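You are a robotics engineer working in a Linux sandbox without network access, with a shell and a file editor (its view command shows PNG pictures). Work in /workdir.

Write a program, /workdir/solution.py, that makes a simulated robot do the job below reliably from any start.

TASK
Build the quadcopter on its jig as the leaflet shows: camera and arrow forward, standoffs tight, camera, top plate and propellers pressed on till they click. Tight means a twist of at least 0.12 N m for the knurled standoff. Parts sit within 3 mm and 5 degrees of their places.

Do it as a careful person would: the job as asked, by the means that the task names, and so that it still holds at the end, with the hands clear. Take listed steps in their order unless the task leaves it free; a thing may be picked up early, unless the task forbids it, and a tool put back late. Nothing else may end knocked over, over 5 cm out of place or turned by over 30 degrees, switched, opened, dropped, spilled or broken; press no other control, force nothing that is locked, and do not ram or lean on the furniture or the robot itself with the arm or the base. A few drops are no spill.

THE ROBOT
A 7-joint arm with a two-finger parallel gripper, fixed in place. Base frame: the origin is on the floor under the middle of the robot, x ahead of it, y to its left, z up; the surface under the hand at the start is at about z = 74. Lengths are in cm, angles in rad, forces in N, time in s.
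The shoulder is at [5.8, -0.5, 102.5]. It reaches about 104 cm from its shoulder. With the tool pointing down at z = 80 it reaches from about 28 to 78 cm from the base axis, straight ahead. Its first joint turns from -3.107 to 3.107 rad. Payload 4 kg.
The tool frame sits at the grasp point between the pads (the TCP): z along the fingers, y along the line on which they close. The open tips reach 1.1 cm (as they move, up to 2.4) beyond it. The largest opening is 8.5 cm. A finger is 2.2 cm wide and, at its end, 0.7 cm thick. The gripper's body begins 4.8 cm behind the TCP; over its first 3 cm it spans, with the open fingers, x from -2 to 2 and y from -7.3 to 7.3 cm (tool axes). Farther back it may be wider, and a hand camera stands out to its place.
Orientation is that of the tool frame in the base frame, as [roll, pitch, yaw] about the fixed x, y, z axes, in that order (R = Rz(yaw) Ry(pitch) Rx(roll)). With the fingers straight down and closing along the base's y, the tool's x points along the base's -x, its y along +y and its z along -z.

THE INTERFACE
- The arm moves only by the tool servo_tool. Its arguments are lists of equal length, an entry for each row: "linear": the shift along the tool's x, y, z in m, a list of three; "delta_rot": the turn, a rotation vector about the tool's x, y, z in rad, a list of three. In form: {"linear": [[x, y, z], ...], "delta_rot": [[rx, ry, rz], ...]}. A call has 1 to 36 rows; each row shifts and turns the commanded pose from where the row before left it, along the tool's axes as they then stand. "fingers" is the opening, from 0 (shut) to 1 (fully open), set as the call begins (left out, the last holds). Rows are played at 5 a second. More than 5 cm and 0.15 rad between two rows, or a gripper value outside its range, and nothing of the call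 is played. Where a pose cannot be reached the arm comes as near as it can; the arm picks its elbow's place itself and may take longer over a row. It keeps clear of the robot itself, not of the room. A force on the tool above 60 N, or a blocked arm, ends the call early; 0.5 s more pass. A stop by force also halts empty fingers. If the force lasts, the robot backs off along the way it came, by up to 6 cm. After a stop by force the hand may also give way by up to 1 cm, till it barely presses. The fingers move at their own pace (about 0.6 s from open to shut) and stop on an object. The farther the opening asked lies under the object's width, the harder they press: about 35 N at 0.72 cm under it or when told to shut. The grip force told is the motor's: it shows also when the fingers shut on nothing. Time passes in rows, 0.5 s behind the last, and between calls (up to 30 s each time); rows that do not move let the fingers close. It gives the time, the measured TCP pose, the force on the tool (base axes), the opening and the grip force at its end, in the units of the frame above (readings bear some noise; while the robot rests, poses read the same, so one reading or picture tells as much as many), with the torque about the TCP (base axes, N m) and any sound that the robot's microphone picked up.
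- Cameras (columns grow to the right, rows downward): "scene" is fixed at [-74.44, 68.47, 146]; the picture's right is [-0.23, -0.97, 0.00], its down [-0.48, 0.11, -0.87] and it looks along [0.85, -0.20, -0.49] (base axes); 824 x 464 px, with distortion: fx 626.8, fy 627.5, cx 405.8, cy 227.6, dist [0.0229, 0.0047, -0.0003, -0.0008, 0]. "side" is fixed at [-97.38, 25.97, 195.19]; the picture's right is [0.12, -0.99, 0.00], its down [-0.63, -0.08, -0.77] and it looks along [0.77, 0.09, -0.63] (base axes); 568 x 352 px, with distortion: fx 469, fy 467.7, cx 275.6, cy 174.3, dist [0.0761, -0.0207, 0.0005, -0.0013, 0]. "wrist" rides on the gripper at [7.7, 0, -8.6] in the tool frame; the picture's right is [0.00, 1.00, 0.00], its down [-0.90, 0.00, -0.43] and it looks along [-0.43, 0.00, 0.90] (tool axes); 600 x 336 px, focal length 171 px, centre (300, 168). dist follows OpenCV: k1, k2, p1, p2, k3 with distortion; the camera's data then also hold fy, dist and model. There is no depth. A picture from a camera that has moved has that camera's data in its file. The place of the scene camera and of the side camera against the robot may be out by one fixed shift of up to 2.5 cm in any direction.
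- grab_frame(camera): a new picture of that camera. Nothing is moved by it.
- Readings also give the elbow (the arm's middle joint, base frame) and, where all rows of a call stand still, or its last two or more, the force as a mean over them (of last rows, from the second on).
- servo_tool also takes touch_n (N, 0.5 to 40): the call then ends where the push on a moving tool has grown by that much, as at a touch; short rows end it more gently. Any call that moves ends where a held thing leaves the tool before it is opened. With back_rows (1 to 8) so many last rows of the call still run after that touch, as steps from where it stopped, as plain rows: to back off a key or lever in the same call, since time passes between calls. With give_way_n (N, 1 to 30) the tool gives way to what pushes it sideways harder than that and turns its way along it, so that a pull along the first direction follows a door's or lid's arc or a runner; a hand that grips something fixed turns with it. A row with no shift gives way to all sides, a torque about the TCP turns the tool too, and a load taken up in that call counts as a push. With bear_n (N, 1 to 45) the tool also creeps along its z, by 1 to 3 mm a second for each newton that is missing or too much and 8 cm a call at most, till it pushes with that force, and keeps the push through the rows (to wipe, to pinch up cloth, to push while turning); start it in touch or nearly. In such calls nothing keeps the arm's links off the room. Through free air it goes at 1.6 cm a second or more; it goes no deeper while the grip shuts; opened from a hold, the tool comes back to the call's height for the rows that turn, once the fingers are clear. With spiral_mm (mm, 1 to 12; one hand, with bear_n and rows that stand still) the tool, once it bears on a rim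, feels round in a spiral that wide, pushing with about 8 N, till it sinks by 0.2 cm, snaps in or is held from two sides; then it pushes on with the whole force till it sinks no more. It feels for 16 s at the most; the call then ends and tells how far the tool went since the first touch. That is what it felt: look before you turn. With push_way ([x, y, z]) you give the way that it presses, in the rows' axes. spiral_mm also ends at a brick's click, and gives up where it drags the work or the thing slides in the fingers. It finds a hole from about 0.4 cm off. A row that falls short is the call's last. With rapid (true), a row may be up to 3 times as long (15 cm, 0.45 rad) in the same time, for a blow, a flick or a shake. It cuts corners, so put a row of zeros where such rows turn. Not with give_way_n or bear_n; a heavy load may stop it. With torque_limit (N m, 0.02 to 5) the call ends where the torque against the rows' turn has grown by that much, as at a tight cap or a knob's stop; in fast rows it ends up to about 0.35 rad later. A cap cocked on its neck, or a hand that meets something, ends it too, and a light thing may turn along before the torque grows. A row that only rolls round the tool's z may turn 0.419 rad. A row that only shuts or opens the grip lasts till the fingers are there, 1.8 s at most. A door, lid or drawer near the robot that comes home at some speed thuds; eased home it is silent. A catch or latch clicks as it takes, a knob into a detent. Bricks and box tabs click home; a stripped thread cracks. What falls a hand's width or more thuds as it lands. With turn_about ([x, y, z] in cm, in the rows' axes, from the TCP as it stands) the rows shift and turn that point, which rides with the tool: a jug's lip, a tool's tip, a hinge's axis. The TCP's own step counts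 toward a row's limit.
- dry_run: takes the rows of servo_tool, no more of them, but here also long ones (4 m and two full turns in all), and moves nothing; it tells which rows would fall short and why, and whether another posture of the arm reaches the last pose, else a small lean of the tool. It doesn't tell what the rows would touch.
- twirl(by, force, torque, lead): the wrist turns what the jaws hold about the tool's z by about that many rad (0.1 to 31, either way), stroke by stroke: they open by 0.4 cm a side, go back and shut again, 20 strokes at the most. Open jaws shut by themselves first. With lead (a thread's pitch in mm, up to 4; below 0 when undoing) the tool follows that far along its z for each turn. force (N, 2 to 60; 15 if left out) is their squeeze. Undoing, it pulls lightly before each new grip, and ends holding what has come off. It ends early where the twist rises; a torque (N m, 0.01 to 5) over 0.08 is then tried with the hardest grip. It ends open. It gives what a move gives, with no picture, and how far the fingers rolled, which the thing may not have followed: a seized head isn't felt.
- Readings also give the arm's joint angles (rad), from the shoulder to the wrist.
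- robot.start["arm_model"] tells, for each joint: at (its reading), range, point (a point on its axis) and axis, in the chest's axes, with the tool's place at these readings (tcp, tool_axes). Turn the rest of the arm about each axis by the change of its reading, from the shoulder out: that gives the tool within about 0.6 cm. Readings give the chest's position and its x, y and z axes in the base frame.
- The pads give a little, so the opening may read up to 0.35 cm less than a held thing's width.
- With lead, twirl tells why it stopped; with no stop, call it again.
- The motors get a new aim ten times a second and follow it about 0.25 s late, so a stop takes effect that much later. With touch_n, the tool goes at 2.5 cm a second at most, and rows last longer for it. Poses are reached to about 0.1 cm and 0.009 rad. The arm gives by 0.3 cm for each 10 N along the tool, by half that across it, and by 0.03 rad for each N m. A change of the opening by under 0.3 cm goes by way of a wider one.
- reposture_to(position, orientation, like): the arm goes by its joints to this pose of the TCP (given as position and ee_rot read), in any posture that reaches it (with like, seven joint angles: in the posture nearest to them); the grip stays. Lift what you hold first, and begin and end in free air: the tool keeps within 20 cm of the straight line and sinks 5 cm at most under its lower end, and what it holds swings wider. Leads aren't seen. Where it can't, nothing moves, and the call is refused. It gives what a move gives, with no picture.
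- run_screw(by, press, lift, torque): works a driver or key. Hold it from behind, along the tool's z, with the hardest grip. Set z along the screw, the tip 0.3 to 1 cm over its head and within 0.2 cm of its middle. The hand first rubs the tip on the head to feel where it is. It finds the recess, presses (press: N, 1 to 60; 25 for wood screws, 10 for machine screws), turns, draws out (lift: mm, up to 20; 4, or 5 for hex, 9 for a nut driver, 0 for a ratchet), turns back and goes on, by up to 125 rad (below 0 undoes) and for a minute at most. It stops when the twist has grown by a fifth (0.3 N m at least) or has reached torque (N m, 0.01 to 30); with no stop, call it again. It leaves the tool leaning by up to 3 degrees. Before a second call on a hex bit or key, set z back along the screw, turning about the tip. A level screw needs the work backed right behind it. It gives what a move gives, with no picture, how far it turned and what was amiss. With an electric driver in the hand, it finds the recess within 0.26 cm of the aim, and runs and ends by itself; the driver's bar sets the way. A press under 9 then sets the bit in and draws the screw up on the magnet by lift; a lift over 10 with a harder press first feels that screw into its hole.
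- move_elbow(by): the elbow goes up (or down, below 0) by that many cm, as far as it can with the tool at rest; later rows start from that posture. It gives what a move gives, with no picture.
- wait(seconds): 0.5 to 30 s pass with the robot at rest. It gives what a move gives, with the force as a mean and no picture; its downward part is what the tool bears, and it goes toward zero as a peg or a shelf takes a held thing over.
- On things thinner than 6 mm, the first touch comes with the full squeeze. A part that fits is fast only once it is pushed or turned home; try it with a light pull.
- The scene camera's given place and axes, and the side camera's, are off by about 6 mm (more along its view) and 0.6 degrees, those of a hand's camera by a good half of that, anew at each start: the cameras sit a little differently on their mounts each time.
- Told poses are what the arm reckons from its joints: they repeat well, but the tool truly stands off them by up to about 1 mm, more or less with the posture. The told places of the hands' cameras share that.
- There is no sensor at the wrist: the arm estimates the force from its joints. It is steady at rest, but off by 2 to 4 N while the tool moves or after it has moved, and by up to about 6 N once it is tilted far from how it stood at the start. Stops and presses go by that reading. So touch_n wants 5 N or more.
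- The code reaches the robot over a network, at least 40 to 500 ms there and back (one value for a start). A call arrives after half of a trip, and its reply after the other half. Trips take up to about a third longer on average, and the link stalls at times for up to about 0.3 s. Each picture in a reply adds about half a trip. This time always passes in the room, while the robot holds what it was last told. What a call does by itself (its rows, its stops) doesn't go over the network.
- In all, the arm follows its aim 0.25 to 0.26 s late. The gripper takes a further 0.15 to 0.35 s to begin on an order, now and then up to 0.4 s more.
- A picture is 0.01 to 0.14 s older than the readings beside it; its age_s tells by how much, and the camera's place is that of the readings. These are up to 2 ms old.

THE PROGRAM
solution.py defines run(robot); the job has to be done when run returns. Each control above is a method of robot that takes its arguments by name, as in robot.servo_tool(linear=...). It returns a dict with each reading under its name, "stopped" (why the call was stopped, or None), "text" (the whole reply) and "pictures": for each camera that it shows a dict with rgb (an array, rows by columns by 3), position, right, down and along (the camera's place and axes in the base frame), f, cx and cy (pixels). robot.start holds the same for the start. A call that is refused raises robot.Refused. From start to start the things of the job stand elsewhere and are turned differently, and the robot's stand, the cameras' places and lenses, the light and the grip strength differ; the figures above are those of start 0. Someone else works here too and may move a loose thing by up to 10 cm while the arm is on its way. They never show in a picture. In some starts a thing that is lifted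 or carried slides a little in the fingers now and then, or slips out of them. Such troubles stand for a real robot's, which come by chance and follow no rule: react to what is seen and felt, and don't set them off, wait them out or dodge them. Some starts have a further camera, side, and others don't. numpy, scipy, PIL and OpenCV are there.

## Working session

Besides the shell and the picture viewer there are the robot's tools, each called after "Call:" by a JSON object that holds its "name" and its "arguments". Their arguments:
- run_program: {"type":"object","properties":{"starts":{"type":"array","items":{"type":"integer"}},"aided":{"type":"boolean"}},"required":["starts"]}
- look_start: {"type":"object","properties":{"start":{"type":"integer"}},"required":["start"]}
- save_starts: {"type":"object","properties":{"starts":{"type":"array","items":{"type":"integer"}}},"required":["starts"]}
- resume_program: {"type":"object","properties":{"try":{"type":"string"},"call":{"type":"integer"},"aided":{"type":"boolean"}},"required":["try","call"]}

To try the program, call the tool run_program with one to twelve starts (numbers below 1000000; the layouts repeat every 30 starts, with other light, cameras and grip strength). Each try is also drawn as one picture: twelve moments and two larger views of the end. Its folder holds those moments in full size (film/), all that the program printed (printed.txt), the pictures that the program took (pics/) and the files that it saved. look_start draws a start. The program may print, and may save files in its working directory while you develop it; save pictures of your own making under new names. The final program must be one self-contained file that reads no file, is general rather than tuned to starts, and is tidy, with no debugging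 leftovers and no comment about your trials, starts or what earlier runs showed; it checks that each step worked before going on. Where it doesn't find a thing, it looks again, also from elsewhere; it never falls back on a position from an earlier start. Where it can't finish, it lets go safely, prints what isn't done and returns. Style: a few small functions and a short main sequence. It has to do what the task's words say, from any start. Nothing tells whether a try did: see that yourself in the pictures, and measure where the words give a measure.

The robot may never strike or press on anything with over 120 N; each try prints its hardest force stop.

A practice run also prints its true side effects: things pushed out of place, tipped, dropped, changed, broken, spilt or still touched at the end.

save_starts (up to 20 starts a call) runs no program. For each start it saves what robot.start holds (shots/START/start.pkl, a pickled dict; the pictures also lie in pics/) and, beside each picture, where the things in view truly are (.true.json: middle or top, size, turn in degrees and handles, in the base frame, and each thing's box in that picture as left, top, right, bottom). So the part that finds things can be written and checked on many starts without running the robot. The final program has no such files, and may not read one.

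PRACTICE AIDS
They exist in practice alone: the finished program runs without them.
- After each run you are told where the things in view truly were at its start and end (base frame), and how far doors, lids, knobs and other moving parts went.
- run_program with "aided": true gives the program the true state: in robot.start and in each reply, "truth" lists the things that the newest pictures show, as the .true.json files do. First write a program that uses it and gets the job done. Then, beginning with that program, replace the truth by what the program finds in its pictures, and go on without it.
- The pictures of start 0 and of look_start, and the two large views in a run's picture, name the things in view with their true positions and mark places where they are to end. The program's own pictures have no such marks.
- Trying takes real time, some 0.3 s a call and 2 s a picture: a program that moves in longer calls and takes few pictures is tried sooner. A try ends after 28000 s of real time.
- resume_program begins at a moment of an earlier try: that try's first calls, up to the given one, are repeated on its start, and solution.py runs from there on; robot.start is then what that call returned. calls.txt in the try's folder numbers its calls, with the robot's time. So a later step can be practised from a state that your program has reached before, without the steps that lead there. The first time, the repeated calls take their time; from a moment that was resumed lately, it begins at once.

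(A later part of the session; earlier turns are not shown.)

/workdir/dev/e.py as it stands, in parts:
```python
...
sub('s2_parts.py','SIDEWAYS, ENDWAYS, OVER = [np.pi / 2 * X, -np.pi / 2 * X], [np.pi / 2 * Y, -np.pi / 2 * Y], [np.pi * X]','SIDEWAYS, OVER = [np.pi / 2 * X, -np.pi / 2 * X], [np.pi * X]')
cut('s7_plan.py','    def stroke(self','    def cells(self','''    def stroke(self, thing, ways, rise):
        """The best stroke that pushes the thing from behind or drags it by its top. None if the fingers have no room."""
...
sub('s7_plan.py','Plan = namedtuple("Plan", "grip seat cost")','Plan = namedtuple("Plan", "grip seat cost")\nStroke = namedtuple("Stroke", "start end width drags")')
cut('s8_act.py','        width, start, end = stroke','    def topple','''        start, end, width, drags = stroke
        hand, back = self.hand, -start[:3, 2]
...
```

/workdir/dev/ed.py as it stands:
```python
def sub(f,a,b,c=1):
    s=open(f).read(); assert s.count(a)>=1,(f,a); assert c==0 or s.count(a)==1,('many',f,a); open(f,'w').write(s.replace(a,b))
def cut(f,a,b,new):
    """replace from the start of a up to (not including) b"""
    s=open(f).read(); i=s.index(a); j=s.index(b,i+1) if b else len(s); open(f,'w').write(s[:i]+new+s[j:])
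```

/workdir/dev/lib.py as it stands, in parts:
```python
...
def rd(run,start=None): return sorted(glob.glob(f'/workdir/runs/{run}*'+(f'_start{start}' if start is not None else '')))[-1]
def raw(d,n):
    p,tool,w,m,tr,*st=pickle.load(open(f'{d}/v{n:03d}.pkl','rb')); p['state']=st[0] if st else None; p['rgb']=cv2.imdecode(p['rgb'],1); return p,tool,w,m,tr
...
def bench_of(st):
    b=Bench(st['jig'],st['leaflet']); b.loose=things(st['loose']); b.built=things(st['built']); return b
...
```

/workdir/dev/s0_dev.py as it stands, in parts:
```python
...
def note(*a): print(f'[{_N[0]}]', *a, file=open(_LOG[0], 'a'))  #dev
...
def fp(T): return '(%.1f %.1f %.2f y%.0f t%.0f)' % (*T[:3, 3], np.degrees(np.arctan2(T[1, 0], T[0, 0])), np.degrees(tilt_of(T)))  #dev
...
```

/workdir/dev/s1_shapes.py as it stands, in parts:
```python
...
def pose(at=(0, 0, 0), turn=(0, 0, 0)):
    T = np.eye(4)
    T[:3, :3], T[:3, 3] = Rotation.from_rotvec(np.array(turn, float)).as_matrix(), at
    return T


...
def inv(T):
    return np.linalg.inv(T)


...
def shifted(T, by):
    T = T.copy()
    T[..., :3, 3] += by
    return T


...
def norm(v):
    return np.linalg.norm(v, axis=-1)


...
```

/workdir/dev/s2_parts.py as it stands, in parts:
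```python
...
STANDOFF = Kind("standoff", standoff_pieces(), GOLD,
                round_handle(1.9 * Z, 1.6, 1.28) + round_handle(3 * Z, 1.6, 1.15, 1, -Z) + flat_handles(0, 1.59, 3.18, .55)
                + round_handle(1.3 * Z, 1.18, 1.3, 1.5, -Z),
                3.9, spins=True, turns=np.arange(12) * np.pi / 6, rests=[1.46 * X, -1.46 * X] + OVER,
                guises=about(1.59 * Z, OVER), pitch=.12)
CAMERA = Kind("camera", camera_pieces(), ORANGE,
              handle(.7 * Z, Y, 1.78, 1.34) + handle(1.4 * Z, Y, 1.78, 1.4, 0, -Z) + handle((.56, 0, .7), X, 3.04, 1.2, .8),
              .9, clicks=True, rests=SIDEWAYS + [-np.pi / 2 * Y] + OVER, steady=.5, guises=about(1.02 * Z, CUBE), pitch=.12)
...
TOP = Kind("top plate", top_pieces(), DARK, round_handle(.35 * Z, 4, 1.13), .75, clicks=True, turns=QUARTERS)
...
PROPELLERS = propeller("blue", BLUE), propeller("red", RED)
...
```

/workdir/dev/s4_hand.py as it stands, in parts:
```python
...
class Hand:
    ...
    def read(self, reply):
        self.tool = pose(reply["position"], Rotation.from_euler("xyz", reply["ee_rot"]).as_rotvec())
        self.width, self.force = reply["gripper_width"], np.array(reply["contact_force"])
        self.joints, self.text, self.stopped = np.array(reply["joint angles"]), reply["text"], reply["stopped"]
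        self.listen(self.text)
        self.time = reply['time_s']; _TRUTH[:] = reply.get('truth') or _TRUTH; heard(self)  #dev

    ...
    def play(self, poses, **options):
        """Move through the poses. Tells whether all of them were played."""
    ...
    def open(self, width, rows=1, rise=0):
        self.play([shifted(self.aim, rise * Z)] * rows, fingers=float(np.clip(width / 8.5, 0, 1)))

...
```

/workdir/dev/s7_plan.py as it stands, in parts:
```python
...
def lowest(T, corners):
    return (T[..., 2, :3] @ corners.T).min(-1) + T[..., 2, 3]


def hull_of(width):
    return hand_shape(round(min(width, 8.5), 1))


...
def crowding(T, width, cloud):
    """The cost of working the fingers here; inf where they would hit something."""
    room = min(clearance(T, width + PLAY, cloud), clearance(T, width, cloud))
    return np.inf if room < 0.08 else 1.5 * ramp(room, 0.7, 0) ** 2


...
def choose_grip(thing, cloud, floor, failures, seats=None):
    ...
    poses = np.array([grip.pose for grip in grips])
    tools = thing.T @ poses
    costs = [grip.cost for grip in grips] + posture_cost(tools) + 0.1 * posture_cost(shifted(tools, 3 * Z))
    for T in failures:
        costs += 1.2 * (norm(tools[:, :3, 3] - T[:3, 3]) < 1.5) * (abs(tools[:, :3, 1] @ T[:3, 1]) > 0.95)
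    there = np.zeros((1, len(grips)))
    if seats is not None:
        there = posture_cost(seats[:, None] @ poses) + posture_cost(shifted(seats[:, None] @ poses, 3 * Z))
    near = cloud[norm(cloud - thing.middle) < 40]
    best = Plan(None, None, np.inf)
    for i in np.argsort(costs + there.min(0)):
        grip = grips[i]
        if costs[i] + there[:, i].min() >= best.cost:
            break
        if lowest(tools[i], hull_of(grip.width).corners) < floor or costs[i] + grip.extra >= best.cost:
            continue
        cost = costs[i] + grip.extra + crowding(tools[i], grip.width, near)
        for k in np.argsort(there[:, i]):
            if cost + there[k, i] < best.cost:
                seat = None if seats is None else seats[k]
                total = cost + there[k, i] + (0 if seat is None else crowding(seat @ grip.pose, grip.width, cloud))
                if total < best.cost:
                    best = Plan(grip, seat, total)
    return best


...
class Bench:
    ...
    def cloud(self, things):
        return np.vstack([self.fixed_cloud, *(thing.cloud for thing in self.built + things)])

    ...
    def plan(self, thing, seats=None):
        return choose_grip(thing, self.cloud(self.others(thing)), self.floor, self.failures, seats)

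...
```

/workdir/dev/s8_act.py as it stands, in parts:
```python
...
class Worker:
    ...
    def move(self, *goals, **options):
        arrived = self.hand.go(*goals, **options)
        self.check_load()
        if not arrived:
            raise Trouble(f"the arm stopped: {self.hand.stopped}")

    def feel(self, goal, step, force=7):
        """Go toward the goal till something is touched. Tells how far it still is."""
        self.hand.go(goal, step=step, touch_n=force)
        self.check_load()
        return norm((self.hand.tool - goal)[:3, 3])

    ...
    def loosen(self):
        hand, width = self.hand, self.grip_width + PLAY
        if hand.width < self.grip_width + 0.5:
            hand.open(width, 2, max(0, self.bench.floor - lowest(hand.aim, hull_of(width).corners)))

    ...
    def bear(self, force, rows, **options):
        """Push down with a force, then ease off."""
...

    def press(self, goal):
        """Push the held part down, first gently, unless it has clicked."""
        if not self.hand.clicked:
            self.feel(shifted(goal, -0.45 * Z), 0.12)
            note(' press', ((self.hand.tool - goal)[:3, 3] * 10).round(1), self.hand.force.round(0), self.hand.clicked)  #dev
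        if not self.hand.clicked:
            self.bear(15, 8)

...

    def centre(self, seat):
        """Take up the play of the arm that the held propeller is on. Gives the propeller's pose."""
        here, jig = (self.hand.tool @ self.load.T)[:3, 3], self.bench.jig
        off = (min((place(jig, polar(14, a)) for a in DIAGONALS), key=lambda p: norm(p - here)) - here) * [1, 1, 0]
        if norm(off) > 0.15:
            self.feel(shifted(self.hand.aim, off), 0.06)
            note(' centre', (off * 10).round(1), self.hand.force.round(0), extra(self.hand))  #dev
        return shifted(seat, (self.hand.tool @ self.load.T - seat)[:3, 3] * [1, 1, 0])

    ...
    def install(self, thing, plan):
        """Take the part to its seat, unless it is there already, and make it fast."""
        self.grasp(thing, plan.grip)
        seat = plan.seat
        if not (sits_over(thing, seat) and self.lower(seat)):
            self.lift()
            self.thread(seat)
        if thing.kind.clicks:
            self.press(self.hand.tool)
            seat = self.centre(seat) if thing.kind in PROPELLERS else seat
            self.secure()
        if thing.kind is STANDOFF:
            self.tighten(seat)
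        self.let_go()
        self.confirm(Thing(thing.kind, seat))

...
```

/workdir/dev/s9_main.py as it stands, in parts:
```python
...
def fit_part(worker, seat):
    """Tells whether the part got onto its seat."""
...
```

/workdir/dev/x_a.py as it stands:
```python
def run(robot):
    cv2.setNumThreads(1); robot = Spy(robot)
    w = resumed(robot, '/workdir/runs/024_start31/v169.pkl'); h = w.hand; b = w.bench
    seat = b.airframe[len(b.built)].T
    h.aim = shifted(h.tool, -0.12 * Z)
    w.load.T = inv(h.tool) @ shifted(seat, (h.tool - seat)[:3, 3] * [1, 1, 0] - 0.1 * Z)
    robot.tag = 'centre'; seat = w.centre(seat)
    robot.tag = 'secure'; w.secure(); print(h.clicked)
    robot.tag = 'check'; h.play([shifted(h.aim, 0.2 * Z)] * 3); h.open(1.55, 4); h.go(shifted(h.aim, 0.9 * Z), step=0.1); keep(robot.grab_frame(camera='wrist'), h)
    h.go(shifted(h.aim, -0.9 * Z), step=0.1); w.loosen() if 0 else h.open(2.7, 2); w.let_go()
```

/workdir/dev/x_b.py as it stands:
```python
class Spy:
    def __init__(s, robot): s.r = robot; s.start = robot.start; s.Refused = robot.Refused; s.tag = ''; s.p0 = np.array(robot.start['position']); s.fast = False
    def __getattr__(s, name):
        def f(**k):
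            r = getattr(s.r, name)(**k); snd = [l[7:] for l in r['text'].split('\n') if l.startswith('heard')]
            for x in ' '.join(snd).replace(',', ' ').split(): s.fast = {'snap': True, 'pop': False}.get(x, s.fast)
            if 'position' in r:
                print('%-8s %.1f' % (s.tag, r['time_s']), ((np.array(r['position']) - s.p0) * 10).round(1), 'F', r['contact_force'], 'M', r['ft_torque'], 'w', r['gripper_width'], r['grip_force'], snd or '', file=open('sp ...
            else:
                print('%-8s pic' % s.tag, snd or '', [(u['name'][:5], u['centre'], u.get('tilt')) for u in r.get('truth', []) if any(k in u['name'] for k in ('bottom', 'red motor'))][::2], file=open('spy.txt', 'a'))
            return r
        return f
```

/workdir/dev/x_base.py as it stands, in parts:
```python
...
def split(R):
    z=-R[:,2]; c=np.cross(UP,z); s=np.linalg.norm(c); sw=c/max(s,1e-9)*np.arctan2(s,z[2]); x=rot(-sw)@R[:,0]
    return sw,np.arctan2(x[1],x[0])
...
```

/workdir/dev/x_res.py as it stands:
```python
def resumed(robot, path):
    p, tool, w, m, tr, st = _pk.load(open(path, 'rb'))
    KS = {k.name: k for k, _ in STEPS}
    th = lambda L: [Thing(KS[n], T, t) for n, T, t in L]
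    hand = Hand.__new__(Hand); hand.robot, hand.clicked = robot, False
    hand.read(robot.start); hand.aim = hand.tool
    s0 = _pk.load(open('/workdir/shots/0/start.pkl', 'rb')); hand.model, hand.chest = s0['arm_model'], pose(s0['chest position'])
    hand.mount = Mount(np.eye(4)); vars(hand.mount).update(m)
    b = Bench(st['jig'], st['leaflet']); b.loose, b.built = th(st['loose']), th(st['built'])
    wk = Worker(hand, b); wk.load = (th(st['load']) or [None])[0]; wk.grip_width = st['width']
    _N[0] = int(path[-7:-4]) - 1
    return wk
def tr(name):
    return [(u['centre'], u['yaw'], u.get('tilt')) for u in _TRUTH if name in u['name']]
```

```bash
cd /workdir/runs; d=$(ls -d 03*_start31 | tail -1); cut -c1-130 $d/spy.txt; cat $d/log.txt
```

```text
centre   1690.7 [-0.1 -0.2  0.1] F [-1.7, 2.2, 8.6] M [-0.06, -0.09, -0.13] w 1.76 24.7 
secure   1693.2 [-0.3 -0.2  0.1] F [-2.3, 0.3, -1.3] M [-0.15, -0.29, -0.05] w 2.68 0.2 
secure   1694.7 [-0.8 -3.3  0. ] F [-2.4, 0.9, -1.6] M [-0.22, -0.28, 0.06] w 2.68 0.1 
secure   1695.7 [-0.6 -1.1  0. ] F [-2.4, -0.3, -2.2] M [0.0, -0.36, 0.02] w 2.68 0.0 
secure   1697.5 [-0.5 -1.   0.4] F [-2.6, -0.4, -0.7] M [-0.16, -0.28, -0.04] w 1.76 25.1 
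secure   1698.7 [-0.1 -1.   2.4] F [-2.9, 0.8, -1.6] M [-0.18, -0.34, -0.02] w 1.76 24.5 
secure   1700.9 [-0.2 -0.9  0.3] F [-2.9, 1.6, 0.1] M [-0.34, -0.38, 0.05] w 1.76 25.0 
secure   1703.3 [-0.1 -0.8  0.2] F [-8.4, -0.9, 14.9] M [-0.55, -0.2, -0.01] w 1.76 25.0 
secure   1704.3 [-0.1 -0.8  0.2] F [-7.3, -0.2, 10.9] M [-0.5, -0.3, -0.02] w 1.76 25.2 
secure   1706.3 [-0.1 -1.   0.3] F [-3.1, 1.6, -1.2] M [-0.27, -0.46, 0.06] w 2.68 0.2 
secure   1707.7 [-0.1 -1.   0.3] F [-2.8, 1.6, -1.4] M [-0.29, -0.42, 0.07] w 2.68 0.1 
secure   1708.7 [0.7 0.1 0.2] F [-2.1, 0.9, -1.2] M [-0.25, -0.3, 0.09] w 2.68 0.1 
secure   1710.5 [0.6 0.  0.3] F [-2.3, 0.3, -1.2] M [-0.23, -0.31, 0.07] w 1.76 24.4 
secure   1711.8 [-0.1 -0.1  2.1] F [-1.5, 0.8, -2.4] M [-0.29, -0.29, 0.05] w 1.76 25.1 
secure   1714.1 [-0.1 -0.1  0.4] F [-2.0, 1.6, -1.0] M [-0.41, -0.38, 0.19] w 1.76 24.6 
secure   1716.5 [-0.1  0.   0.2] F [-8.2, -1.4, 15.4] M [-0.61, -0.13, 0.11] w 1.76 25.0 
secure   1717.5 [-0.1  0.   0.3] F [-6.4, -0.5, 9.7] M [-0.46, -0.21, 0.08] w 1.76 24.4 
secure   1719.5 [-0.1 -0.1  0.3] F [-2.9, 2.1, -1.9] M [-0.4, -0.41, 0.09] w 2.68 0.1 
secure   1720.9 [-0.1  0.1 -1. ] F [-3.1, 2.5, -1.4] M [-0.44, -0.39, 0.11] w 2.68 0.1 
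secure   1721.9 [-0.5  0.   1.7] F [-3.1, 1.4, -1.8] M [-0.23, -0.36, -0.04] w 2.68 0.1 
secure   1723.8 [-0.1 -0.2  1.2] F [-2.6, 1.5, -1.4] M [-0.28, -0.32, -0.02] w 1.76 24.8 
secure   1725.0 [0.1 0.3 3. ] F [-3.2, 0.6, -2.5] M [-0.31, -0.43, -0.06] w 1.76 25.0 
secure   1727.3 [0.3 0.4 0.7] F [-3.0, 0.6, -0.5] M [-0.15, -0.41, 0.02] w 1.76 25.0 
secure   1729.7 [0.3 0.4 0.3] F [-8.3, -2.0, 14.3] M [-0.41, -0.22, 0.03] w 1.76 25.5 ['snap']
secure   1730.7 [0.3 0.4 0.4] F [-7.2, -1.5, 10.0] M [-0.39, -0.38, 0.04] w 1.76 24.9 ['pop']
secure   1732.8 [ 0.2  0.3 -0.1] F [-2.7, -0.2, -2.2] M [-0.13, -0.36, -0.02] w 2.68 0.1 
secure   1734.3 [ 0.2  0.3 -0.1] F [-2.8, -0.2, -2.1] M [-0.18, -0.4, -0.01] w 2.68 0.0 
secure   1735.3 [ 0.2  0.3 -0.1] F [-2.9, -0.1, -2.2] M [-0.2, -0.38, -0.03] w 2.68 0.1 
secure   1737.0 [-0.2 -0.1  0.7] F [-2.5, -0.2, -2.0] M [-0.06, -0.24, -0.06] w 1.76 24.9 
secure   1738.2 [-0.4 -0.7  2.9] F [-2.4, 0.9, -3.0] M [-0.08, -0.31, -0.04] w 1.76 24.7 
secure   1740.7 [-0.3 -0.6  0.4] F [-2.6, 0.6, -1.1] M [-0.15, -0.31, 0.01] w 1.76 24.7 
secure   1743.1 [ 0.1 -0.5  0.2] F [-7.7, -2.2, 15.1] M [-0.42, 0.04, -0.04] w 1.76 24.7 
secure   1744.1 [ 0.  -0.5  0.2] F [-4.8, -1.1, 11.2] M [-0.39, 0.01, -0.01] w 1.76 24.6 
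secure   1746.1 [-0.1 -0.5  0. ] F [-2.8, 1.3, -1.9] M [-0.21, -0.37, -0.04] w 2.68 0.0 
secure   1747.5 [ 0.1 -0.7 -1. ] F [-3.7, 1.3, -2.0] M [-0.2, -0.42, -0.02] w 2.68 0.2 
secure   1748.6 [-0.9 -0.2  0.6] F [-3.5, 1.1, -2.7] M [-0.09, -0.37, -0.01] w 2.68 0.1 
secure   1750.4 [-1.  -0.4  0.5] F [-3.6, 0.7, -1.6] M [-0.19, -0.49, 0.0] w 1.76 24.8 
secure   1751.6 [-0.7  0.3  2.9] F [-3.3, 0.0, -2.7] M [-0.16, -0.5, 0.04] w 1.76 25.0 
secure   1753.6 [-0.9  0.3  0.1] F [-4.2, -0.2, 4.6] M [-0.25, -0.36, 0.08] w 1.76 25.2 
secure   1756.0 [-0.9  0.4  0.1] F [-8.1, -1.4, 14.5] M [-0.46, -0.27, 0.05] w 1.76 24.5 
secure   1757.0 [-0.7  0.4  0. ] F [-7.7, -0.6, 11.0] M [-0.42, -0.49, 0.09] w 1.76 25.2 
secure   1759.1 [-0.7  0.3  0.1] F [-3.6, 2.0, -0.7] M [-0.32, -0.56, 0.07] w 2.68 0.0 
secure   1760.5 [-0.7  0.3  0.2] F [-3.6, 2.0, -0.7] M [-0.34, -0.55, 0.07] w 2.68 0.0 
secure   1761.6 [-0.7  0.3  0.2] F [-3.5, 2.1, -0.7] M [-0.32, -0.53, 0.06] w 2.68 0.0 
secure   1763.6 [-0.8 -0.1  0.4] F [-3.4, 2.7, -0.4] M [-0.53, -0.48, 0.09] w 1.76 24.4 
secure   1764.8 [-0.5 -0.2  2.5] F [-3.1, 2.8, -2.8] M [-0.41, -0.32, 0.07] w 1.76 25.3 
secure   1767.0 [-0.3 -0.4  0.2] F [-3.6, 1.6, -0.7] M [-0.27, -0.42, 0.04] w 1.76 24.4 
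secure   1769.4 [-0.3 -0.3  0.1] F [-9.6, -1.6, 14.8] M [-0.54, -0.19, 0.07] w 1.76 24.1 
secure   1770.4 [-0.2 -0.3  0.1] F [-8.1, -0.7, 11.1] M [-0.56, -0.2, 0.07] w 1.76 24.9 
secure   1772.5 [-0.4 -0.5  0.3] F [-3.2, 1.6, -2.6] M [-0.41, -0.31, 0.1] w 2.68 0.1 
secure   1773.9 [ 0.5 -0.9 -0.8] F [-2.5, 1.5, -1.6] M [-0.36, -0.28, 0.05] w 2.68 0.1 
secure   1774.9 [-0.6 -0.5 -0.7] F [-1.5, 1.3, -2.3] M [-0.3, -0.11, 0.05] w 2.68 0.0 
secure   1776.7 [-0.4 -0.6  0.3] F [-1.4, 0.3, -0.6] M [-0.13, -0.16, 0.07] w 1.76 25.1 
secure   1777.9 [ 0.1 -0.3  1.1] F [-3.3, 0.4, -2.6] M [-0.24, -0.28, 0.07] w 1.76 24.5 
secure   1780.2 [ 0.5 -0.3  0.3] F [-3.0, 0.6, -2.1] M [-0.29, -0.3, 0.06] w 1.76 25.2 
secure   1782.6 [ 0.6 -0.1  0.1] F [-8.4, -2.0, 14.5] M [-0.6, -0.03, 0.03] w 1.76 25.0 
secure   1783.6 [0.6 0.  0.1] F [-6.6, -1.2, 10.8] M [-0.52, 0.0, 0.06] w 1.76 24.5 
secure   1785.7 [ 0.5 -0.1  0.2] F [-0.6, 1.2, -2.3] M [-0.35, -0.09, 0.08] w 2.68 0.1 
secure   1787.1 [ 0.9 -0.1 -0.9] F [-1.0, 0.7, -2.0] M [-0.25, -0.09, 0.07] w 2.68 0.0 
secure   1788.1 [ 0.3 -1.   0.4] F [-1.4, 0.9, -2.1] M [-0.32, -0.1, 0.09] w 2.68 0.1 
secure   1789.8 [ 0.3 -0.2  0.5] F [-2.2, 0.9, 0.0] M [-0.3, -0.28, 0.03] w 1.76 25.1 
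secure   1791.1 [-1.4 -0.7  1.7] F [-0.6, 0.0, -2.7] M [-0.15, -0.24, 0.04] w 1.76 24.9 
secure   1793.4 [-1.2 -0.4  0.4] F [-1.8, -0.1, -0.9] M [-0.11, -0.26, 0.02] w 1.76 25.0 
secure   1795.8 [-1.  -0.2 -0.1] F [-5.5, -1.6, 14.5] M [-0.51, 0.08, -0.04] w 1.76 24.9 ['snap']
secure   1796.8 [-1.  -0.2  0.1] F [-3.8, 0.2, 9.7] M [-0.39, -0.11, 0.0] w 1.76 24.8 ['pop']
secure   1799.2 [-1.3 -0.2  0. ] F [-1.3, 1.5, -2.2] M [-0.24, -0.12, 0.05] w 2.68 0.0 
secure   1800.7 [-2.1 -0.3 -0.6] F [-2.1, 1.0, -1.9] M [-0.18, -0.26, 0.02] w 2.68 0.0 
secure   1801.7 [ 0.1 -0.5  0.1] F [-3.1, 0.8, -2.2] M [-0.16, -0.39, -0.06] w 2.68 0.1 
secure   1803.5 [ 0.  -0.4  0.3] F [-3.0, 0.6, -2.0] M [-0.15, -0.27, -0.08] w 1.76 24.3 
secure   1804.7 [1.  0.  1.6] F [-3.8, -0.1, -2.9] M [-0.09, -0.32, -0.06] w 1.76 24.7 
secure   1807.0 [1.3 0.4 0.5] F [-2.7, 0.1, -2.0] M [-0.13, -0.24, 0.02] w 1.76 25.4 
secure   1809.4 [1.4 0.5 0.3] F [-9.0, -2.4, 15.1] M [-0.44, -0.02, 0.05] w 1.76 24.9 
secure   1810.4 [1.4 0.5 0.4] F [-7.5, -2.3, 10.7] M [-0.26, -0.02, 0.09] w 1.76 24.8 
secure   1812.3 [1.2 0.4 0.3] F [-3.3, 0.5, -3.2] M [-0.03, -0.38, 0.1] w 2.68 0.1 
secure   1813.7 [ 1.5  0.1 -1.6] F [-2.6, 0.8, -2.1] M [-0.19, -0.31, 0.09] w 2.68 0.1 
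secure   1814.7 [-0.4  0.6  0.5] F [-2.2, 1.8, -2.4] M [-0.32, -0.19, 0.04] w 2.68 0.1 
secure   1816.4 [ 0.  -0.2  0.1] F [-3.4, 0.0, -0.8] M [-0.35, -0.39, -0.04] w 1.76 24.6 
secure   1817.6 [-1.1 -0.8  2.9] F [-1.8, 0.7, -2.3] M [-0.3, -0.39, -0.16] w 1.76 25.1 
secure   1819.8 [-1.  -0.4  0.3] F [-2.5, 0.9, -0.3] M [-0.19, -0.31, -0.1] w 1.76 24.8 
secure   1822.2 [-1.  -0.4  0.2] F [-8.2, -2.0, 15.3] M [-0.43, -0.12, -0.11] w 1.76 25.2 
secure   1823.3 [-1.  -0.4  0.2] F [-6.0, -1.0, 10.0] M [-0.42, -0.14, -0.06] w 1.76 25.0 
secure   1825.3 [-1.1 -0.5  0.2] F [-2.5, 0.7, -1.4] M [-0.14, -0.29, 0.0] w 2.68 0.0 
secure   1826.7 [-1.  -0.5  0.3] F [-2.3, 1.0, -1.1] M [-0.19, -0.26, 0.01] w 2.68 0.1 
secure   1827.7 [-1.  -0.5  0.3] F [-2.4, 0.9, -1.1] M [-0.18, -0.26, 0.01] w 2.68 0.0 
secure   1829.7 [-0.7 -0.5  0.3] F [-3.4, 1.6, 0.0] M [-0.36, -0.27, 0.1] w 1.76 25.0 
secure   1830.9 [0.2 0.7 2. ] F [-2.8, 0.3, -1.3] M [-0.26, -0.18, 0.03] w 1.76 25.1 
secure   1833.3 [-0.2  0.8  0.3] F [-2.2, 1.4, -0.3] M [-0.3, -0.1, -0.04] w 1.76 24.2 
secure   1835.7 [-0.1  0.9  0.1] F [-7.4, -1.1, 15.1] M [-0.54, 0.15, -0.03] w 1.76 24.8 
secure   1836.7 [-0.1  0.9  0.2] F [-5.3, -0.3, 9.3] M [-0.5, 0.13, -0.02] w 1.76 24.9 
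secure   1838.7 [-0.3  0.8  0.3] F [-1.2, 1.5, -0.5] M [-0.34, 0.04, 0.05] w 2.68 0.1 
secure   1840.1 [-0.2  0.8  0.3] F [-1.3, 1.7, -0.3] M [-0.35, 0.02, 0.05] w 2.68 0.0 
secure   1841.1 [-0.3  0.6  0.4] F [-2.2, 1.9, -0.7] M [-0.45, -0.06, 0.05] w 2.68 0.0 
secure   1843.1 [-0.3  0.7  0.5] F [-2.3, 1.9, -0.5] M [-0.52, -0.07, 0.06] w 1.76 24.8 
secure   1845.1 [-0.2 -1.   2.8] F [-1.5, 4.4, -1.0] M [-0.5, 0.09, 0.01] w 1.76 24.7 
secure   1847.3 [-0.5 -2.2  0.3] F [-2.6, 3.1, 0.1] M [-0.46, -0.05, 0.03] w 1.76 25.1 
secure   1849.7 [-0.5 -2.1  0.1] F [-7.4, 0.3, 14.9] M [-0.67, 0.13, -0.01] w 1.76 24.2 
secure   1850.7 [-0.5 -2.1  0.2] F [-6.1, 0.6, 11.4] M [-0.52, 0.11, 0.03] w 1.76 24.8 
secure   1852.8 [-0.6 -2.2  0.3] F [-1.5, 2.0, -1.0] M [-0.38, -0.1, 0.02] w 2.68 0.0 
secure   1854.2 [-0.6 -2.2  0.3] F [-1.6, 2.0, -1.0] M [-0.37, -0.13, 0.02] w 2.68 0.0 
secure   1855.2 [ 0.2 -0.4  0.3] F [-2.0, 1.0, -0.4] M [-0.23, -0.18, 0.06] w 2.68 0.2 
secure   1857.0 [ 0.2 -0.5  0.3] F [-2.1, 1.3, -1.0] M [-0.27, -0.22, 0.11] w 1.76 24.5 
secure   1859.0 [-0.4  1.3  2.4] F [-0.7, -0.9, -1.4] M [-0.27, -0.17, 0.11] w 1.76 24.7 
secure   1861.0 [-0.1  2.1  0.3] F [-2.9, -1.0, 5.7] M [-0.31, -0.1, 0.11] w 1.76 24.5 
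secure   1863.5 [-0.1  2.1  0.2] F [-6.5, -2.6, 15.4] M [-0.49, 0.0, 0.09] w 1.76 25.0 
secure   1864.4 [-0.1  2.1  0.3] F [-4.5, -2.2, 10.3] M [-0.4, 0.0, 0.02] w 1.76 24.6 
secure   1866.5 [0.3 2.2 0. ] F [-1.8, 1.8, -0.1] M [-0.44, -0.14, 0.07] w 2.68 0.0 
secure   1867.9 [-0.7  2.7  1.1] F [-1.8, 1.2, -1.0] M [-0.37, -0.18, 0.05] w 2.68 0.1 
secure   1869.0 [ 0.2 -1.4 -0.5] F [-2.0, 3.4, -0.6] M [-0.63, -0.17, 0.07] w 2.68 0.1 
secure   1870.8 [ 0.9 -0.1  0.4] F [-1.7, 2.3, -0.3] M [-0.36, -0.29, 0.11] w 1.76 24.5 
secure   1872.0 [ 0.2 -1.6  1.3] F [-1.3, 3.9, -2.0] M [-0.4, -0.23, 0.05] w 1.76 24.9 
secure   1874.1 [ 0.7 -2.   0.1] F [-3.1, 2.7, -0.4] M [-0.39, -0.42, 0.11] w 1.76 25.0 
secure   1876.5 [ 0.8 -1.9 -0.1] F [-8.7, -0.6, 14.3] M [-0.59, -0.18, 0.09] w 1.76 24.6 
secure   1877.5 [ 0.8 -2.  -0.1] F [-7.0, 0.1, 10.3] M [-0.55, -0.14, 0.11] w 1.76 24.7 
secure   1879.6 [ 0.6 -2.   0. ] F [-2.3, 1.6, -1.8] M [-0.32, -0.25, 0.07] w 2.68 0.2 
secure   1880.9 [ 0.5 -2.1 -0.7] F [-2.1, 1.2, -1.2] M [-0.26, -0.23, 0.05] w 2.68 0.0 
secure   1881.9 [ 0.  -0.2  0.5] F [-1.8, 0.3, -2.5] M [-0.2, -0.24, 0.03] w 2.68 0.1 
secure   1883.7 [ 0.  -0.4  0.7] F [-1.6, -0.2, -2.2] M [-0.17, -0.13, -0.01] w 1.76 25.0 
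secure   1885.0 [-0.8  0.3  2.4] F [-1.0, -0.6, -1.6] M [-0.21, -0.1, -0.03] w 1.76 25.0 
secure   1887.0 [-0.8  0.5  0.2] F [-1.7, -1.1, 4.7] M [-0.34, -0.25, -0.07] w 1.76 24.9 
secure   1889.4 [-0.7  0.5  0.2] F [-4.5, -2.1, 13.7] M [-0.45, 0.05, -0.19] w 1.76 24.7 ['snap']
secure   1890.4 [-0.7  0.5  0.2] F [-4.6, -0.8, 10.1] M [-0.5, 0.04, -0.15] w 1.76 24.7 
secure   1892.7 [-1.   0.4  0.6] F [-2.8, 2.0, -1.8] M [-0.42, -0.22, -0.13] w 2.68 0.1 ['pop']
secure   1894.1 [-1.   0.5 -0.5] F [-2.6, 1.5, -1.6] M [-0.33, -0.16, -0.12] w 2.68 0.0 
secure   1895.1 [0.1 0.3 1.1] F [-3.1, 2.5, -2.0] M [-0.52, -0.31, -0.18] w 2.68 0.0 
secure   1896.7 [0.  0.3 0.8] F [-2.8, 2.2, -1.8] M [-0.48, -0.28, -0.19] w 1.76 25.1 
secure   1898.1 [ 0.5 -1.2  2.7] F [-3.5, 3.0, -2.4] M [-0.4, -0.24, -0.13] w 1.76 25.2 
secure   1900.1 [ 0.7 -0.8  0.3] F [-5.0, 1.0, 4.8] M [-0.44, -0.21, -0.12] w 1.76 24.5 
secure   1902.5 [ 0.8 -0.7  0.1] F [-8.9, -1.2, 15.6] M [-0.61, -0.01, -0.08] w 1.76 24.4 ['snap']
secure   1903.5 [ 0.8 -0.8  0.3] F [-6.7, -0.1, 10.1] M [-0.65, -0.09, -0.12] w 1.76 24.8 ['pop']
check    1905.0 [ 0.8 -0.8  0.3] F [-5.6, 0.5, 7.6] M [-0.6, -0.11, -0.1] w 1.76 25.1 
check    1907.0 [ 0.7 -1.   0.4] F [-1.9, 1.6, 0.7] M [-0.53, -0.16, -0.12] w 1.76 4.3 
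check    1909.8 [ 0.2 -1.1  2.7] F [-2.9, 1.5, -2.9] M [-0.46, -0.28, -0.17] w 1.76 3.6 
check    pic  [('studd', [50.8, 29.6, 79.0], 0), ('red m', [59.3, 29.7, 78.4], 0)]
check    1913.1 [ 0.6 -0.8  0.3] F [-5.6, -0.8, 7.8] M [-0.4, -0.1, -0.12] w 1.76 3.8 
check    1915.2 [ 0.7 -1.1 -0.3] F [-3.1, 1.2, -0.9] M [-0.29, -0.29, -0.17] w 2.72 0.1 
check    1916.5 [ 0.3 -1.  14.4] F [-2.7, 1.0, -1.3] M [-0.31, -0.25, -0.12] w 2.72 0.1 
check    1917.5 [ 0.  -2.2 43.1] F [-2.2, 1.7, -1.5] M [-0.26, -0.22, -0.04] w 2.72 0.1 
[168]  centre [-0.3 -2.6 -0. ] [-2.  2.  9.] 
[168]  not fast [0.8 0.  0. ]
[168]  press [-0.9 -0.7  0.2] [-3.  2.  0.] False
[168]  bear 15 {} [-8. -1. 15.] 
[168]  not fast [-0.8  0.   0. ]
[168]  press [0.8 0.1 0.3] [-2.  2. -1.] False
[168]  bear 15 {} [-8. -1. 15.] 
[168]  not fast [0.4 0.7 0. ]
[168]  press [-0.  -0.1  0.6] [-3.  1. -0.] False
[168]   ~ heard: snap t 1729.7
[168]  bear 15 {} [-8. -2. 14.] heard: snap
[168]   ~ heard: pop t 1730.7
[168]  not fast [-0.4 -0.7  0. ]
[168]  press [0.2 0.3 0.3] [-3.  1. -1.] False
[168]  bear 15 {} [-8. -2. 15.] 
[168]  not fast [-0.4  0.7  0. ]
[168]  press [-0.4 -0.2  0. ] [-4. -0.  5.] False
[168]  bear 15 {} [-8. -1. 14.] 
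[168]  not fast [ 0.4 -0.7  0. ]
[168]  press [-0.6  0.5  0.1] [-4.  2. -1.] False
[168]  bear 15 {} [-10.  -2.  15.] 
[168]  not fast [1.6 0.  0. ]
[168]  press [-1.  -0.1  0.2] [-3.  1. -2.] False
[168]  bear 15 {} [-8. -2. 14.] 
[168]  not fast [-1.6  0.   0. ]
[168]  press [ 0.5 -0.2  0.3] [-2. -0. -1.] False
[168]   ~ heard: snap t 1795.8
[168]  bear 15 {} [-6. -2. 14.] heard: snap
[168]   ~ heard: pop t 1796.8
[168]  not fast [1.3 0.9 0. ]
[168]  press [ 0.1 -0.3  0.4] [-3.  0. -2.] False
[168]  bear 15 {} [-9. -2. 15.] 
[168]  not fast [-1.3 -0.9  0. ]
[168]  press [0.4 0.7 0.2] [-2.  1. -0.] False
[168]  bear 15 {} [-8. -2. 15.] 
[168]  not fast [0.5 1.5 0. ]
[168]  press [-0.6 -0.5  0.2] [-2.  1. -0.] False
[168]  bear 15 {} [-7. -1. 15.] 
[168]  not fast [-0.5 -1.5  0. ]
[168]  press [ 0.1 -0.5  0.2] [-3.  3.  0.] False
[168]  bear 15 {} [-7.  0. 15.] 
[168]  not fast [-0.5  1.5  0. ]
[168]  press [0.5 0.8 0.2] [-3. -1.  6.] False
[168]  bear 15 {} [-6. -3. 15.] 
[168]  not fast [ 0.5 -1.5  0. ]
[168]  press [ 0.3 -0.3  0. ] [-3.  3. -0.] False
[168]  bear 15 {} [-9. -1. 14.] 
[168]  not fast [-1.3  0.9  0. ]
[168]  press [ 0.6 -0.2  0.1] [-2. -1.  5.] False
[168]   ~ heard: snap t 1889.4
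[168]  bear 15 {} [-4. -2. 14.] heard: snap
[168]   ~ heard: pop t 1892.7
[168]  not fast [ 1.3 -0.9  0. ]
[168]  press [-0.5  0.3  0.2] [-5.  1.  5.] False
[168]   ~ heard: snap t 1902.5
[168]  bear 15 {} [-9. -1. 16.] heard: snap
[168]   ~ heard: pop t 1903.5
```

```bash
cd /workdir/dev; cat > t.py <<'EOF'
import glob,re
for want in ('camera','propeller'):
  rows=[]
  for f in sorted(glob.glob('/workdir/runs/0[12][0-9]_start*/log.txt')):
    if f.split('/')[3][:3] not in ('017','021','024','025'): continue
    txt=open(f).read()
    for blk in txt.split('== ')[1:]:
        if want not in blk.split('\n')[0] or 'plan direct' not in blk: continue
        s=blk[blk.rindex('plan direct'):]
        if ' end ' not in s: continue
        z=float(s.split()[5]); lean=s.split()[9]
        dz=sum(float(m.split()[2]) for m in re.findall(r'held \[([^\]]*)\]',s))
        last=re.findall(r'(?:down|pressed|after) \[([^\]]*)\]',s)[-1].split()[2]
        snd=re.findall('~ heard: (\w+)',s); end=re.findall(r' end \[([^\]]*)\](.*)',s)[-1]
        rows.append((z,lean,round(dz,1),last,end[0].split()[2],' '.join(snd) or 'NONE','bear' if 'bear' in s else '',f.split('/')[3],(re.findall(r'T\(.*\)',end[1]) or [''])[0]))
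  if want=='camera':
    for r in sorted(rows): print(*r)
  else:
    from collections import Counter
    print(sorted(Counter((r[0],r[1],r[5],r[6]) for r in rows).items()))
EOF
python3 t.py
```

```text
3.2 0 -2.7 0.6 0.9 snap bear 024_start44 
3.3 0 -1.9 1.6 0.5 snap bear 017_start10 T(1 -0 1 t0)
3.3 0 -1.9 2.1 1.8 snap pop bear 017_start0 T(0 -1 2 t0)
3.3 0 -1.7 1.4 0.7 snap  017_start17 T(-0 -0 1 t0)
3.3 0 -1.6 1.3 2.0 snap pop bear 017_start13 T(-0 -0 2 t0)
3.3 0 -1.3 0.8 0.8 snap bear 017_start2 T(-1 1 1 t0)
3.3 0 -1.3 1.4 1.5 snap pop bear 024_start34 
3.3 0 -1.1 1.0 0.7 snap  017_start11 T(0 -0 1 t0)
3.3 0 -1.1 1.1 0.5 snap  017_start26 T(0 -0 1 t0)
3.3 0 -1.1 1.3 0.6 snap  017_start12 T(0 0 1 t0)
3.3 0 -1.1 1.4 0.6 snap pop bear 021_start27 T(0 -0 -0 t0)
3.3 0 -0.9 0.5 0.5 snap bear 017_start15 T(1 -0 0 t0)
3.3 0 -0.9 1.0 0.7 snap  017_start19 T(1 -0 1 t0)
3.3 0 -0.8 0.3 0.9 snap pop bear 025_start43 T(-1 -1 -0 t0)
3.3 0 -0.7 0.2 0.7 snap pop snap bear 021_start1 T(-0 0 1 t0)
3.3 0 -0.7 0.3 0.5 snap bear 024_start30 
3.3 0 -0.7 0.5 -0.1 snap bear 025_start38 T(1 0 1 t0)
3.3 0 -0.6 -0.0 0.6 snap  024_start36 
3.3 0 -0.5 -0.1 0.8 snap  025_start42 T(0 -1 1 t0)
3.3 0 -0.5 0.1 0.8 snap  024_start33 
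3.3 0 -0.4 -0.0 0.9 snap bear 025_start41 T(-0 -1 1 t0)
3.3 0 -0.4 0.1 0.6 snap bear 024_start45 
3.3 0 -0.4 0.5 0.5 snap  024_start47 
3.3 0 -0.4 0.8 2.2 snap pop bear 024_start31 
3.3 0 -0.3 -0.0 -0.4 snap  017_start8 T(0 -0 1 t0)
3.3 0 -0.3 0.0 0.7 snap bear 025_start52 T(-0 -0 0 t0)
3.3 0 -0.3 0.0 1.0 snap  024_start49 
3.3 0 -0.3 0.2 2.1 snap  025_start40 T(0 0 0 t0)
3.3 0 -0.2 -0.0 0.2 snap bear 025_start51 T(-1 -1 1 t0)
3.3 0 -0.2 0.2 0.1 snap bear 021_start20 T(1 -1 1 t0)
3.3 0 0 0.9 0.7 NONE bear 021_start18 T(-0 1 0 t0)
3.3 0 0.6 1.0 0.6 snap  024_start37 
3.3 0 1.2 1.5 0.6 snap bear 021_start5 T(1 -0 1 t0)
3.5 10 -0.6 0.0 0.7 snap  025_start46 T(-0 0 1 t0)
3.6 20 -0.2 -0.2 0.7 snap  025_start48 T(0 -0 0 t0)
3.9 0 -0.1 -0.1 0.1 snap  025_start50 T(0 0 1 t0)
[((2.5, '0', 'NONE', 'bear'), 3), ((2.5, '0', 'snap', ''), 54), ((2.5, '0', 'snap', 'bear'), 41), ((2.5, '0', 'snap pop', ''), 4), ((2.5, '0', 'snap pop', 'bear'), 1), ((2.6, '10', 'snap', ''), 4), ((2.6, '10', 'snap', 'bear'), 2), ((2.7, '0', 'snap', ''), 3), ((2.8, '10', 'snap', 'bear'), 1), ((2.9, '0', 'snap', ''), 3), ((2.9, '0', 'snap', 'bear'), 1), ((2.9, '20', 'snap', 'bear'), 1), ((3.2, '0', 'snap', ''), 9), ((3.2, '0', 'snap', 'bear'), 10)]/workdir/dev/t.py:14: SyntaxWarning: invalid escape sequence '\w'
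  snd=re.findall('~ heard: (\w+)',s); end=re.findall(r' end \[([^\]]*)\](.*)',s)[-1]
```

```bash
cd /workdir/dev && python3 - <<'EOF'
from ed import *
cut('s8_act.py','    def press(self','    def centre(self','''    def press(self):
        """Push the held part down till it clicks: first gently, then harder."""
        hand = self.hand
        if not hand.clicked:
            self.feel(shifted(hand.aim, -0.35 * Z), 0.12)
            note(' press', hand.force.round(0), hand.clicked)  #dev
        for force in (15, 25):
            if not hand.clicked:
                self.bear(force, 8)

    def secure(self):
        """Open the fingers. If the part isn't fast then, they may have stood on the airframe: press it from higher up."""
        hand, down = self.hand, self.hand.tool
        for rise in (0.15, 0.3):
            self.loosen()
            if not hand.clicked:
                note('!! not fast', rise)  #dev
                hand.play([shifted(hand.aim, 1.2 * Z)] * 3)
                hand.aim = hand.tool
                self.move(shifted(down, rise * Z), step=0.5)
                hand.open(0, 3)
                self.press()

''')
sub('s8_act.py','self.press(self.hand.tool)','self.press()')
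sub('s7_plan.py','''                total = cost + there[k, i] + (0 if seat is None else crowding(seat @ grip.pose, grip.width, cloud))
''','''                total = cost + there[k, i] + (0 if seat is None else crowding(seat @ pressed @ grip.pose, grip.width, cloud))
''')
sub('s7_plan.py','''    near = cloud[norm(cloud - thing.middle) < 40]
''','''    near = cloud[norm(cloud - thing.middle) < 40]
    pressed = pose(-0.3 * thing.kind.clicks * Z)  # Fingertips that meet the airframe keep a part from clicking.
''')
EOF
cat > t.py <<'EOF'
from lib import *
for run,st,n,kind in (('024',31,166,PROPELLERS[1]),('024',31,176,PROPELLERS[0]),('024',31,122,CAMERA),('024',31,146,TOP),('024',34,120,CAMERA),('024',49,178,PROPELLERS[1]),('025',43,167,CAMERA),('025',43,219,PROPELLERS[1])):
    b=bench_of(raw(rd(run,st),n)[0]['state']); seat=b.airframe[len(b.built)]
    for t in b.loose:
        if t.kind is seat.kind:
            p=b.plan(t); d=b.plan(t,seat.T@t.kind.turns)
            print(st,t.kind.name,fp(inv(b.jig)@t.T),'aside %.2f'%p.cost,'direct %.2f'%d.cost,d.grip and (d.grip.pose[:3,3],d.grip.width,round(np.degrees(d.grip.lean)),'tips %.2f'%lowest(d.grip.pose,hull_of(d.grip.width).corners)))
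EOF
OMP_NUM_THREADS=1 python3 t.py
./mk.sh "x_res.py x_b.py x_a.py"
```

```text
31 red propeller (16.2 -29.2 0.03 y-95 t1) aside 0.01 direct 0.37 (array([0.  , 0.  , 2.69]), 1.8, 0, 'tips 0.33')
31 red propeller (10.8 -48.4 0.03 y10 t0) aside 0.14 direct 0.49 (array([-0.  , -0.  ,  2.69]), 1.8, 0, 'tips 0.33')
31 blue propeller (16.3 8.5 0.10 y-60 t5) aside 0.56 direct 0.85 (array([ 0.  , -0.  ,  2.93]), 1.8, 0, 'tips 0.57')
31 camera (13.6 17.8 0.06 y68 t1) aside 0.03 direct 0.63 (array([ 0. , -0. ,  3.6]), 1.78, 0, 'tips 1.24')
31 top plate (10.9 38.3 0.01 y-136 t0) aside 0.00 direct 0.00 (array([0.  , 0.  , 2.54]), 4, 0, 'tips 0.35')
34 camera (14.9 35.3 0.10 y-113 t1) aside 0.03 direct 0.63 (array([ 0. , -0. ,  3.6]), 1.78, 0, 'tips 1.24')
49 red propeller (15.0 -45.1 0.01 y75 t1) aside 0.01 direct 0.25 (array([-0.  , -0.  ,  2.69]), 1.8, 0, 'tips 0.33')
49 red propeller (18.3 -19.2 0.37 y-35 t0) aside 0.01 direct 0.25 (array([-0.  , -0.  ,  2.69]), 1.8, 0, 'tips 0.33')
43 camera (17.3 32.3 0.60 y16 t30) aside 0.94 direct 2.04 (array([ 0. , -0. ,  3.6]), 1.78, 0, 'tips 1.24')
43 red propeller (16.8 -28.2 0.02 y-84 t1) aside 0.01 direct 0.26 (array([0.  , 0.  , 2.69]), 1.8, 0, 'tips 0.33')
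43 red propeller (22.0 -9.5 0.04 y-65 t1) aside 0.54 direct 0.55 (array([0.  , 0.  , 3.16]), 1.8, 0, 'tips 0.80')
2155 ../solution.py
```

Call:
{"name": "resume_program", "arguments": {"try": "024_start31", "call": 593, "aided": true}}

```text
start 31: the program ran to its end; ended at 1714 s after 15 calls; force stops 0; side effects: none; picture: runs/033_start31/film.png
truly, at the start (base frame, cm): studded bottom plate middle [80.3, 12.8, 77.9], turned 131.0 degrees; red motor arm middle [30.3, 44.3, 77.1], turned 163.0 degrees; blue motor arm middle [35.1, 50.3, 77.1], turned 135.0 degrees; red motor arm middle [35.0, 25.2, 75.6], turned 133.0 degrees; blue motor arm middle [48.2, 33.5, 76.2], turned -163.0 degrees; clamp plate middle [68.6, 2.0, 76.6], turned 167.0 degrees; blue speed controller board middle [58.1, 10.8, 75.6], turned -45.0 degrees; green flight controller board middle [64.2, 4.8, 75.9], turned -32.0 degrees; knurled standoff middle [50.5, 48.5, 75.6], turned -80.0 degrees; knurled standoff middle [35.2, 57.1, 76.1], turned 34.0 degrees; knurled standoff middle [21.2, 64.7, 75.6], turned -20.0 degrees; knurled standoff middle [30.4, 72.6, 75.6], turned -42.0 degrees; orange nose camera middle [53.9, 6.9, 75.1], turned 24.0 degrees; antenna top plate middle [70.1, -5.3, 74.9], turned -1.0 degrees; red propeller middle [9.0, 56.2, 74.8], turned -124.0 degrees; blue propeller middle [45.3, 12.0, 74.9], turned -15.0 degrees
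truly, at the end (base frame, cm): studded bottom plate middle [50.8, 29.6, 79.0], turned 135.0 degrees; red motor arm middle [42.3, 29.5, 78.4], turned -179.0 degrees; blue motor arm middle [50.9, 21.1, 78.4], turned -89.0 degrees; red motor arm middle [59.3, 29.6, 78.4], turned 1.0 degrees; blue motor arm middle [50.7, 38.1, 78.4], turned 90.0 degrees; clamp plate middle [49.9, 28.6, 78.4], turned -45.0 degrees; blue speed controller board middle [51.1, 29.8, 78.0], turned -45.0 degrees; green flight controller board middle [50.8, 29.6, 78.8], turned -45.0 degrees; knurled standoff middle [50.8, 25.1, 79.1], turned 146.0 degrees; knurled standoff middle [55.3, 29.6, 79.1], turned -128.0 degrees; knurled standoff middle [50.8, 34.1, 79.1], turned 22.0 degrees; knurled standoff middle [46.3, 29.6, 79.1], turned -135.0 degrees; orange nose camera middle [46.4, 25.2, 78.8], turned -45.0 degrees; antenna top plate middle [50.8, 29.6, 81.7], turned -45.0 degrees; red propeller middle [9.0, 56.2, 74.8], turned -124.0 degrees; blue propeller middle [45.3, 12.0, 74.9], turned -15.0 degrees
True
```

```bash
cd /workdir/runs; d=$(ls -d 03*_start31 | tail -1); cut -c1-130 $d/spy.txt | head -40
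```

```text
centre   1690.7 [-0.1 -0.2  0.1] F [-1.7, 2.2, 8.5] M [-0.06, -0.1, -0.13] w 1.76 24.7 
secure   1693.2 [-0.2 -0.3  0.7] F [-2.3, -0.3, -1.5] M [-0.07, -0.25, -0.12] w 2.68 0.0 
secure   1694.6 [-1.  -3.4  3.9] F [-2.6, 0.5, -2.1] M [-0.16, -0.3, 0.03] w 2.68 0.1 
secure   1695.7 [-1.  -0.2  1.2] F [-2.2, -0.6, -2.1] M [0.06, -0.31, 0.04] w 2.68 0.0 
secure   1697.7 [-0.9 -0.5  1.6] F [-2.8, -0.2, -2.0] M [-0.01, -0.37, 0.02] w 1.76 25.1 
secure   1699.1 [-0.6 -0.2  0.4] F [-3.5, -0.4, 1.6] M [-0.03, -0.34, 0.05] w 1.76 24.5 ['snap']
secure   1700.7 [-0.8  0.4 -0.6] F [-2.6, 1.1, 1.1] M [-0.07, -0.26, 0.06] w 2.68 0.0 
check    1702.1 [-0.1 -0.6  0. ] F [-3.0, 0.4, -1.7] M [-0.08, -0.39, -0.05] w 2.68 0.2 
check    1704.1 [ 0.  -0.6  0.4] F [-3.4, 0.3, -1.2] M [-0.09, -0.39, -0.05] w 1.76 3.9 
check    1706.9 [-1.  -0.4  8.7] F [-3.2, 0.5, -6.0] M [-0.15, -0.34, -0.08] w 1.76 3.8 
check    pic  [('studd', [50.7, 29.6, 79.4], 2), ('red m', [59.2, 29.7, 79.1], 2)]
check    1710.1 [ 0.2 -0.5  0.7] F [-2.5, -0.6, -3.1] M [0.04, -0.35, 0.07] w 1.76 4.1 
check    1711.7 [ 0.2 -0.5  0.8] F [-3.1, -0.3, -2.0] M [0.03, -0.39, 0.04] w 2.76 0.1 
check    1713.0 [-0.4 -0.9 20.8] F [-2.6, 0.8, -2.7] M [-0.23, -0.4, 0.02] w 2.76 0.0 
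check    1714.0 [-1.6 -1.3 43.3] F [-2.7, 2.5, -2.9] M [-0.48, -0.32, 0.09] w 2.76 0.1 
```

```bash
cd /workdir/dev; cat > x_a.py <<'EOF'
def run(robot):
    cv2.setNumThreads(1)
    w = resumed(robot, '/workdir/runs/025_start53/v126.pkl'); b = w.bench
    b.loose = [t for t in b.loose if t.kind is not STANDOFF or norm(t.middle - b.jig[:3, 3]) < 10]
    print(fit_part(w, b.airframe[len(b.built)]), len(b.built))
EOF
cat > t.py <<'EOF'
from lib import *
b=bench_of(raw(rd('025',53),126)[0]['state']); print([(t.kind.name,fp(inv(b.jig)@t.T)) for t in b.loose if t.kind is STANDOFF], len(b.built))
b=bench_of(raw(rd('025',53),127)[0]['state']); print([(t.kind.name,fp(inv(b.jig)@t.T)) for t in b.loose if t.kind is STANDOFF], len(b.built))
EOF
OMP_NUM_THREADS=1 python3 t.py
```

```text
[('standoff', '(17.8 32.5 0.52 y173 t84)'), ('standoff', '(-15.9 -38.8 0.04 y77 t1)')] 7
[('standoff', '(2.0 -4.3 0.97 y-50 t85)'), ('standoff', '(17.8 32.5 0.52 y173 t84)'), ('standoff', '(-15.9 -38.8 0.04 y77 t1)')] 7
```

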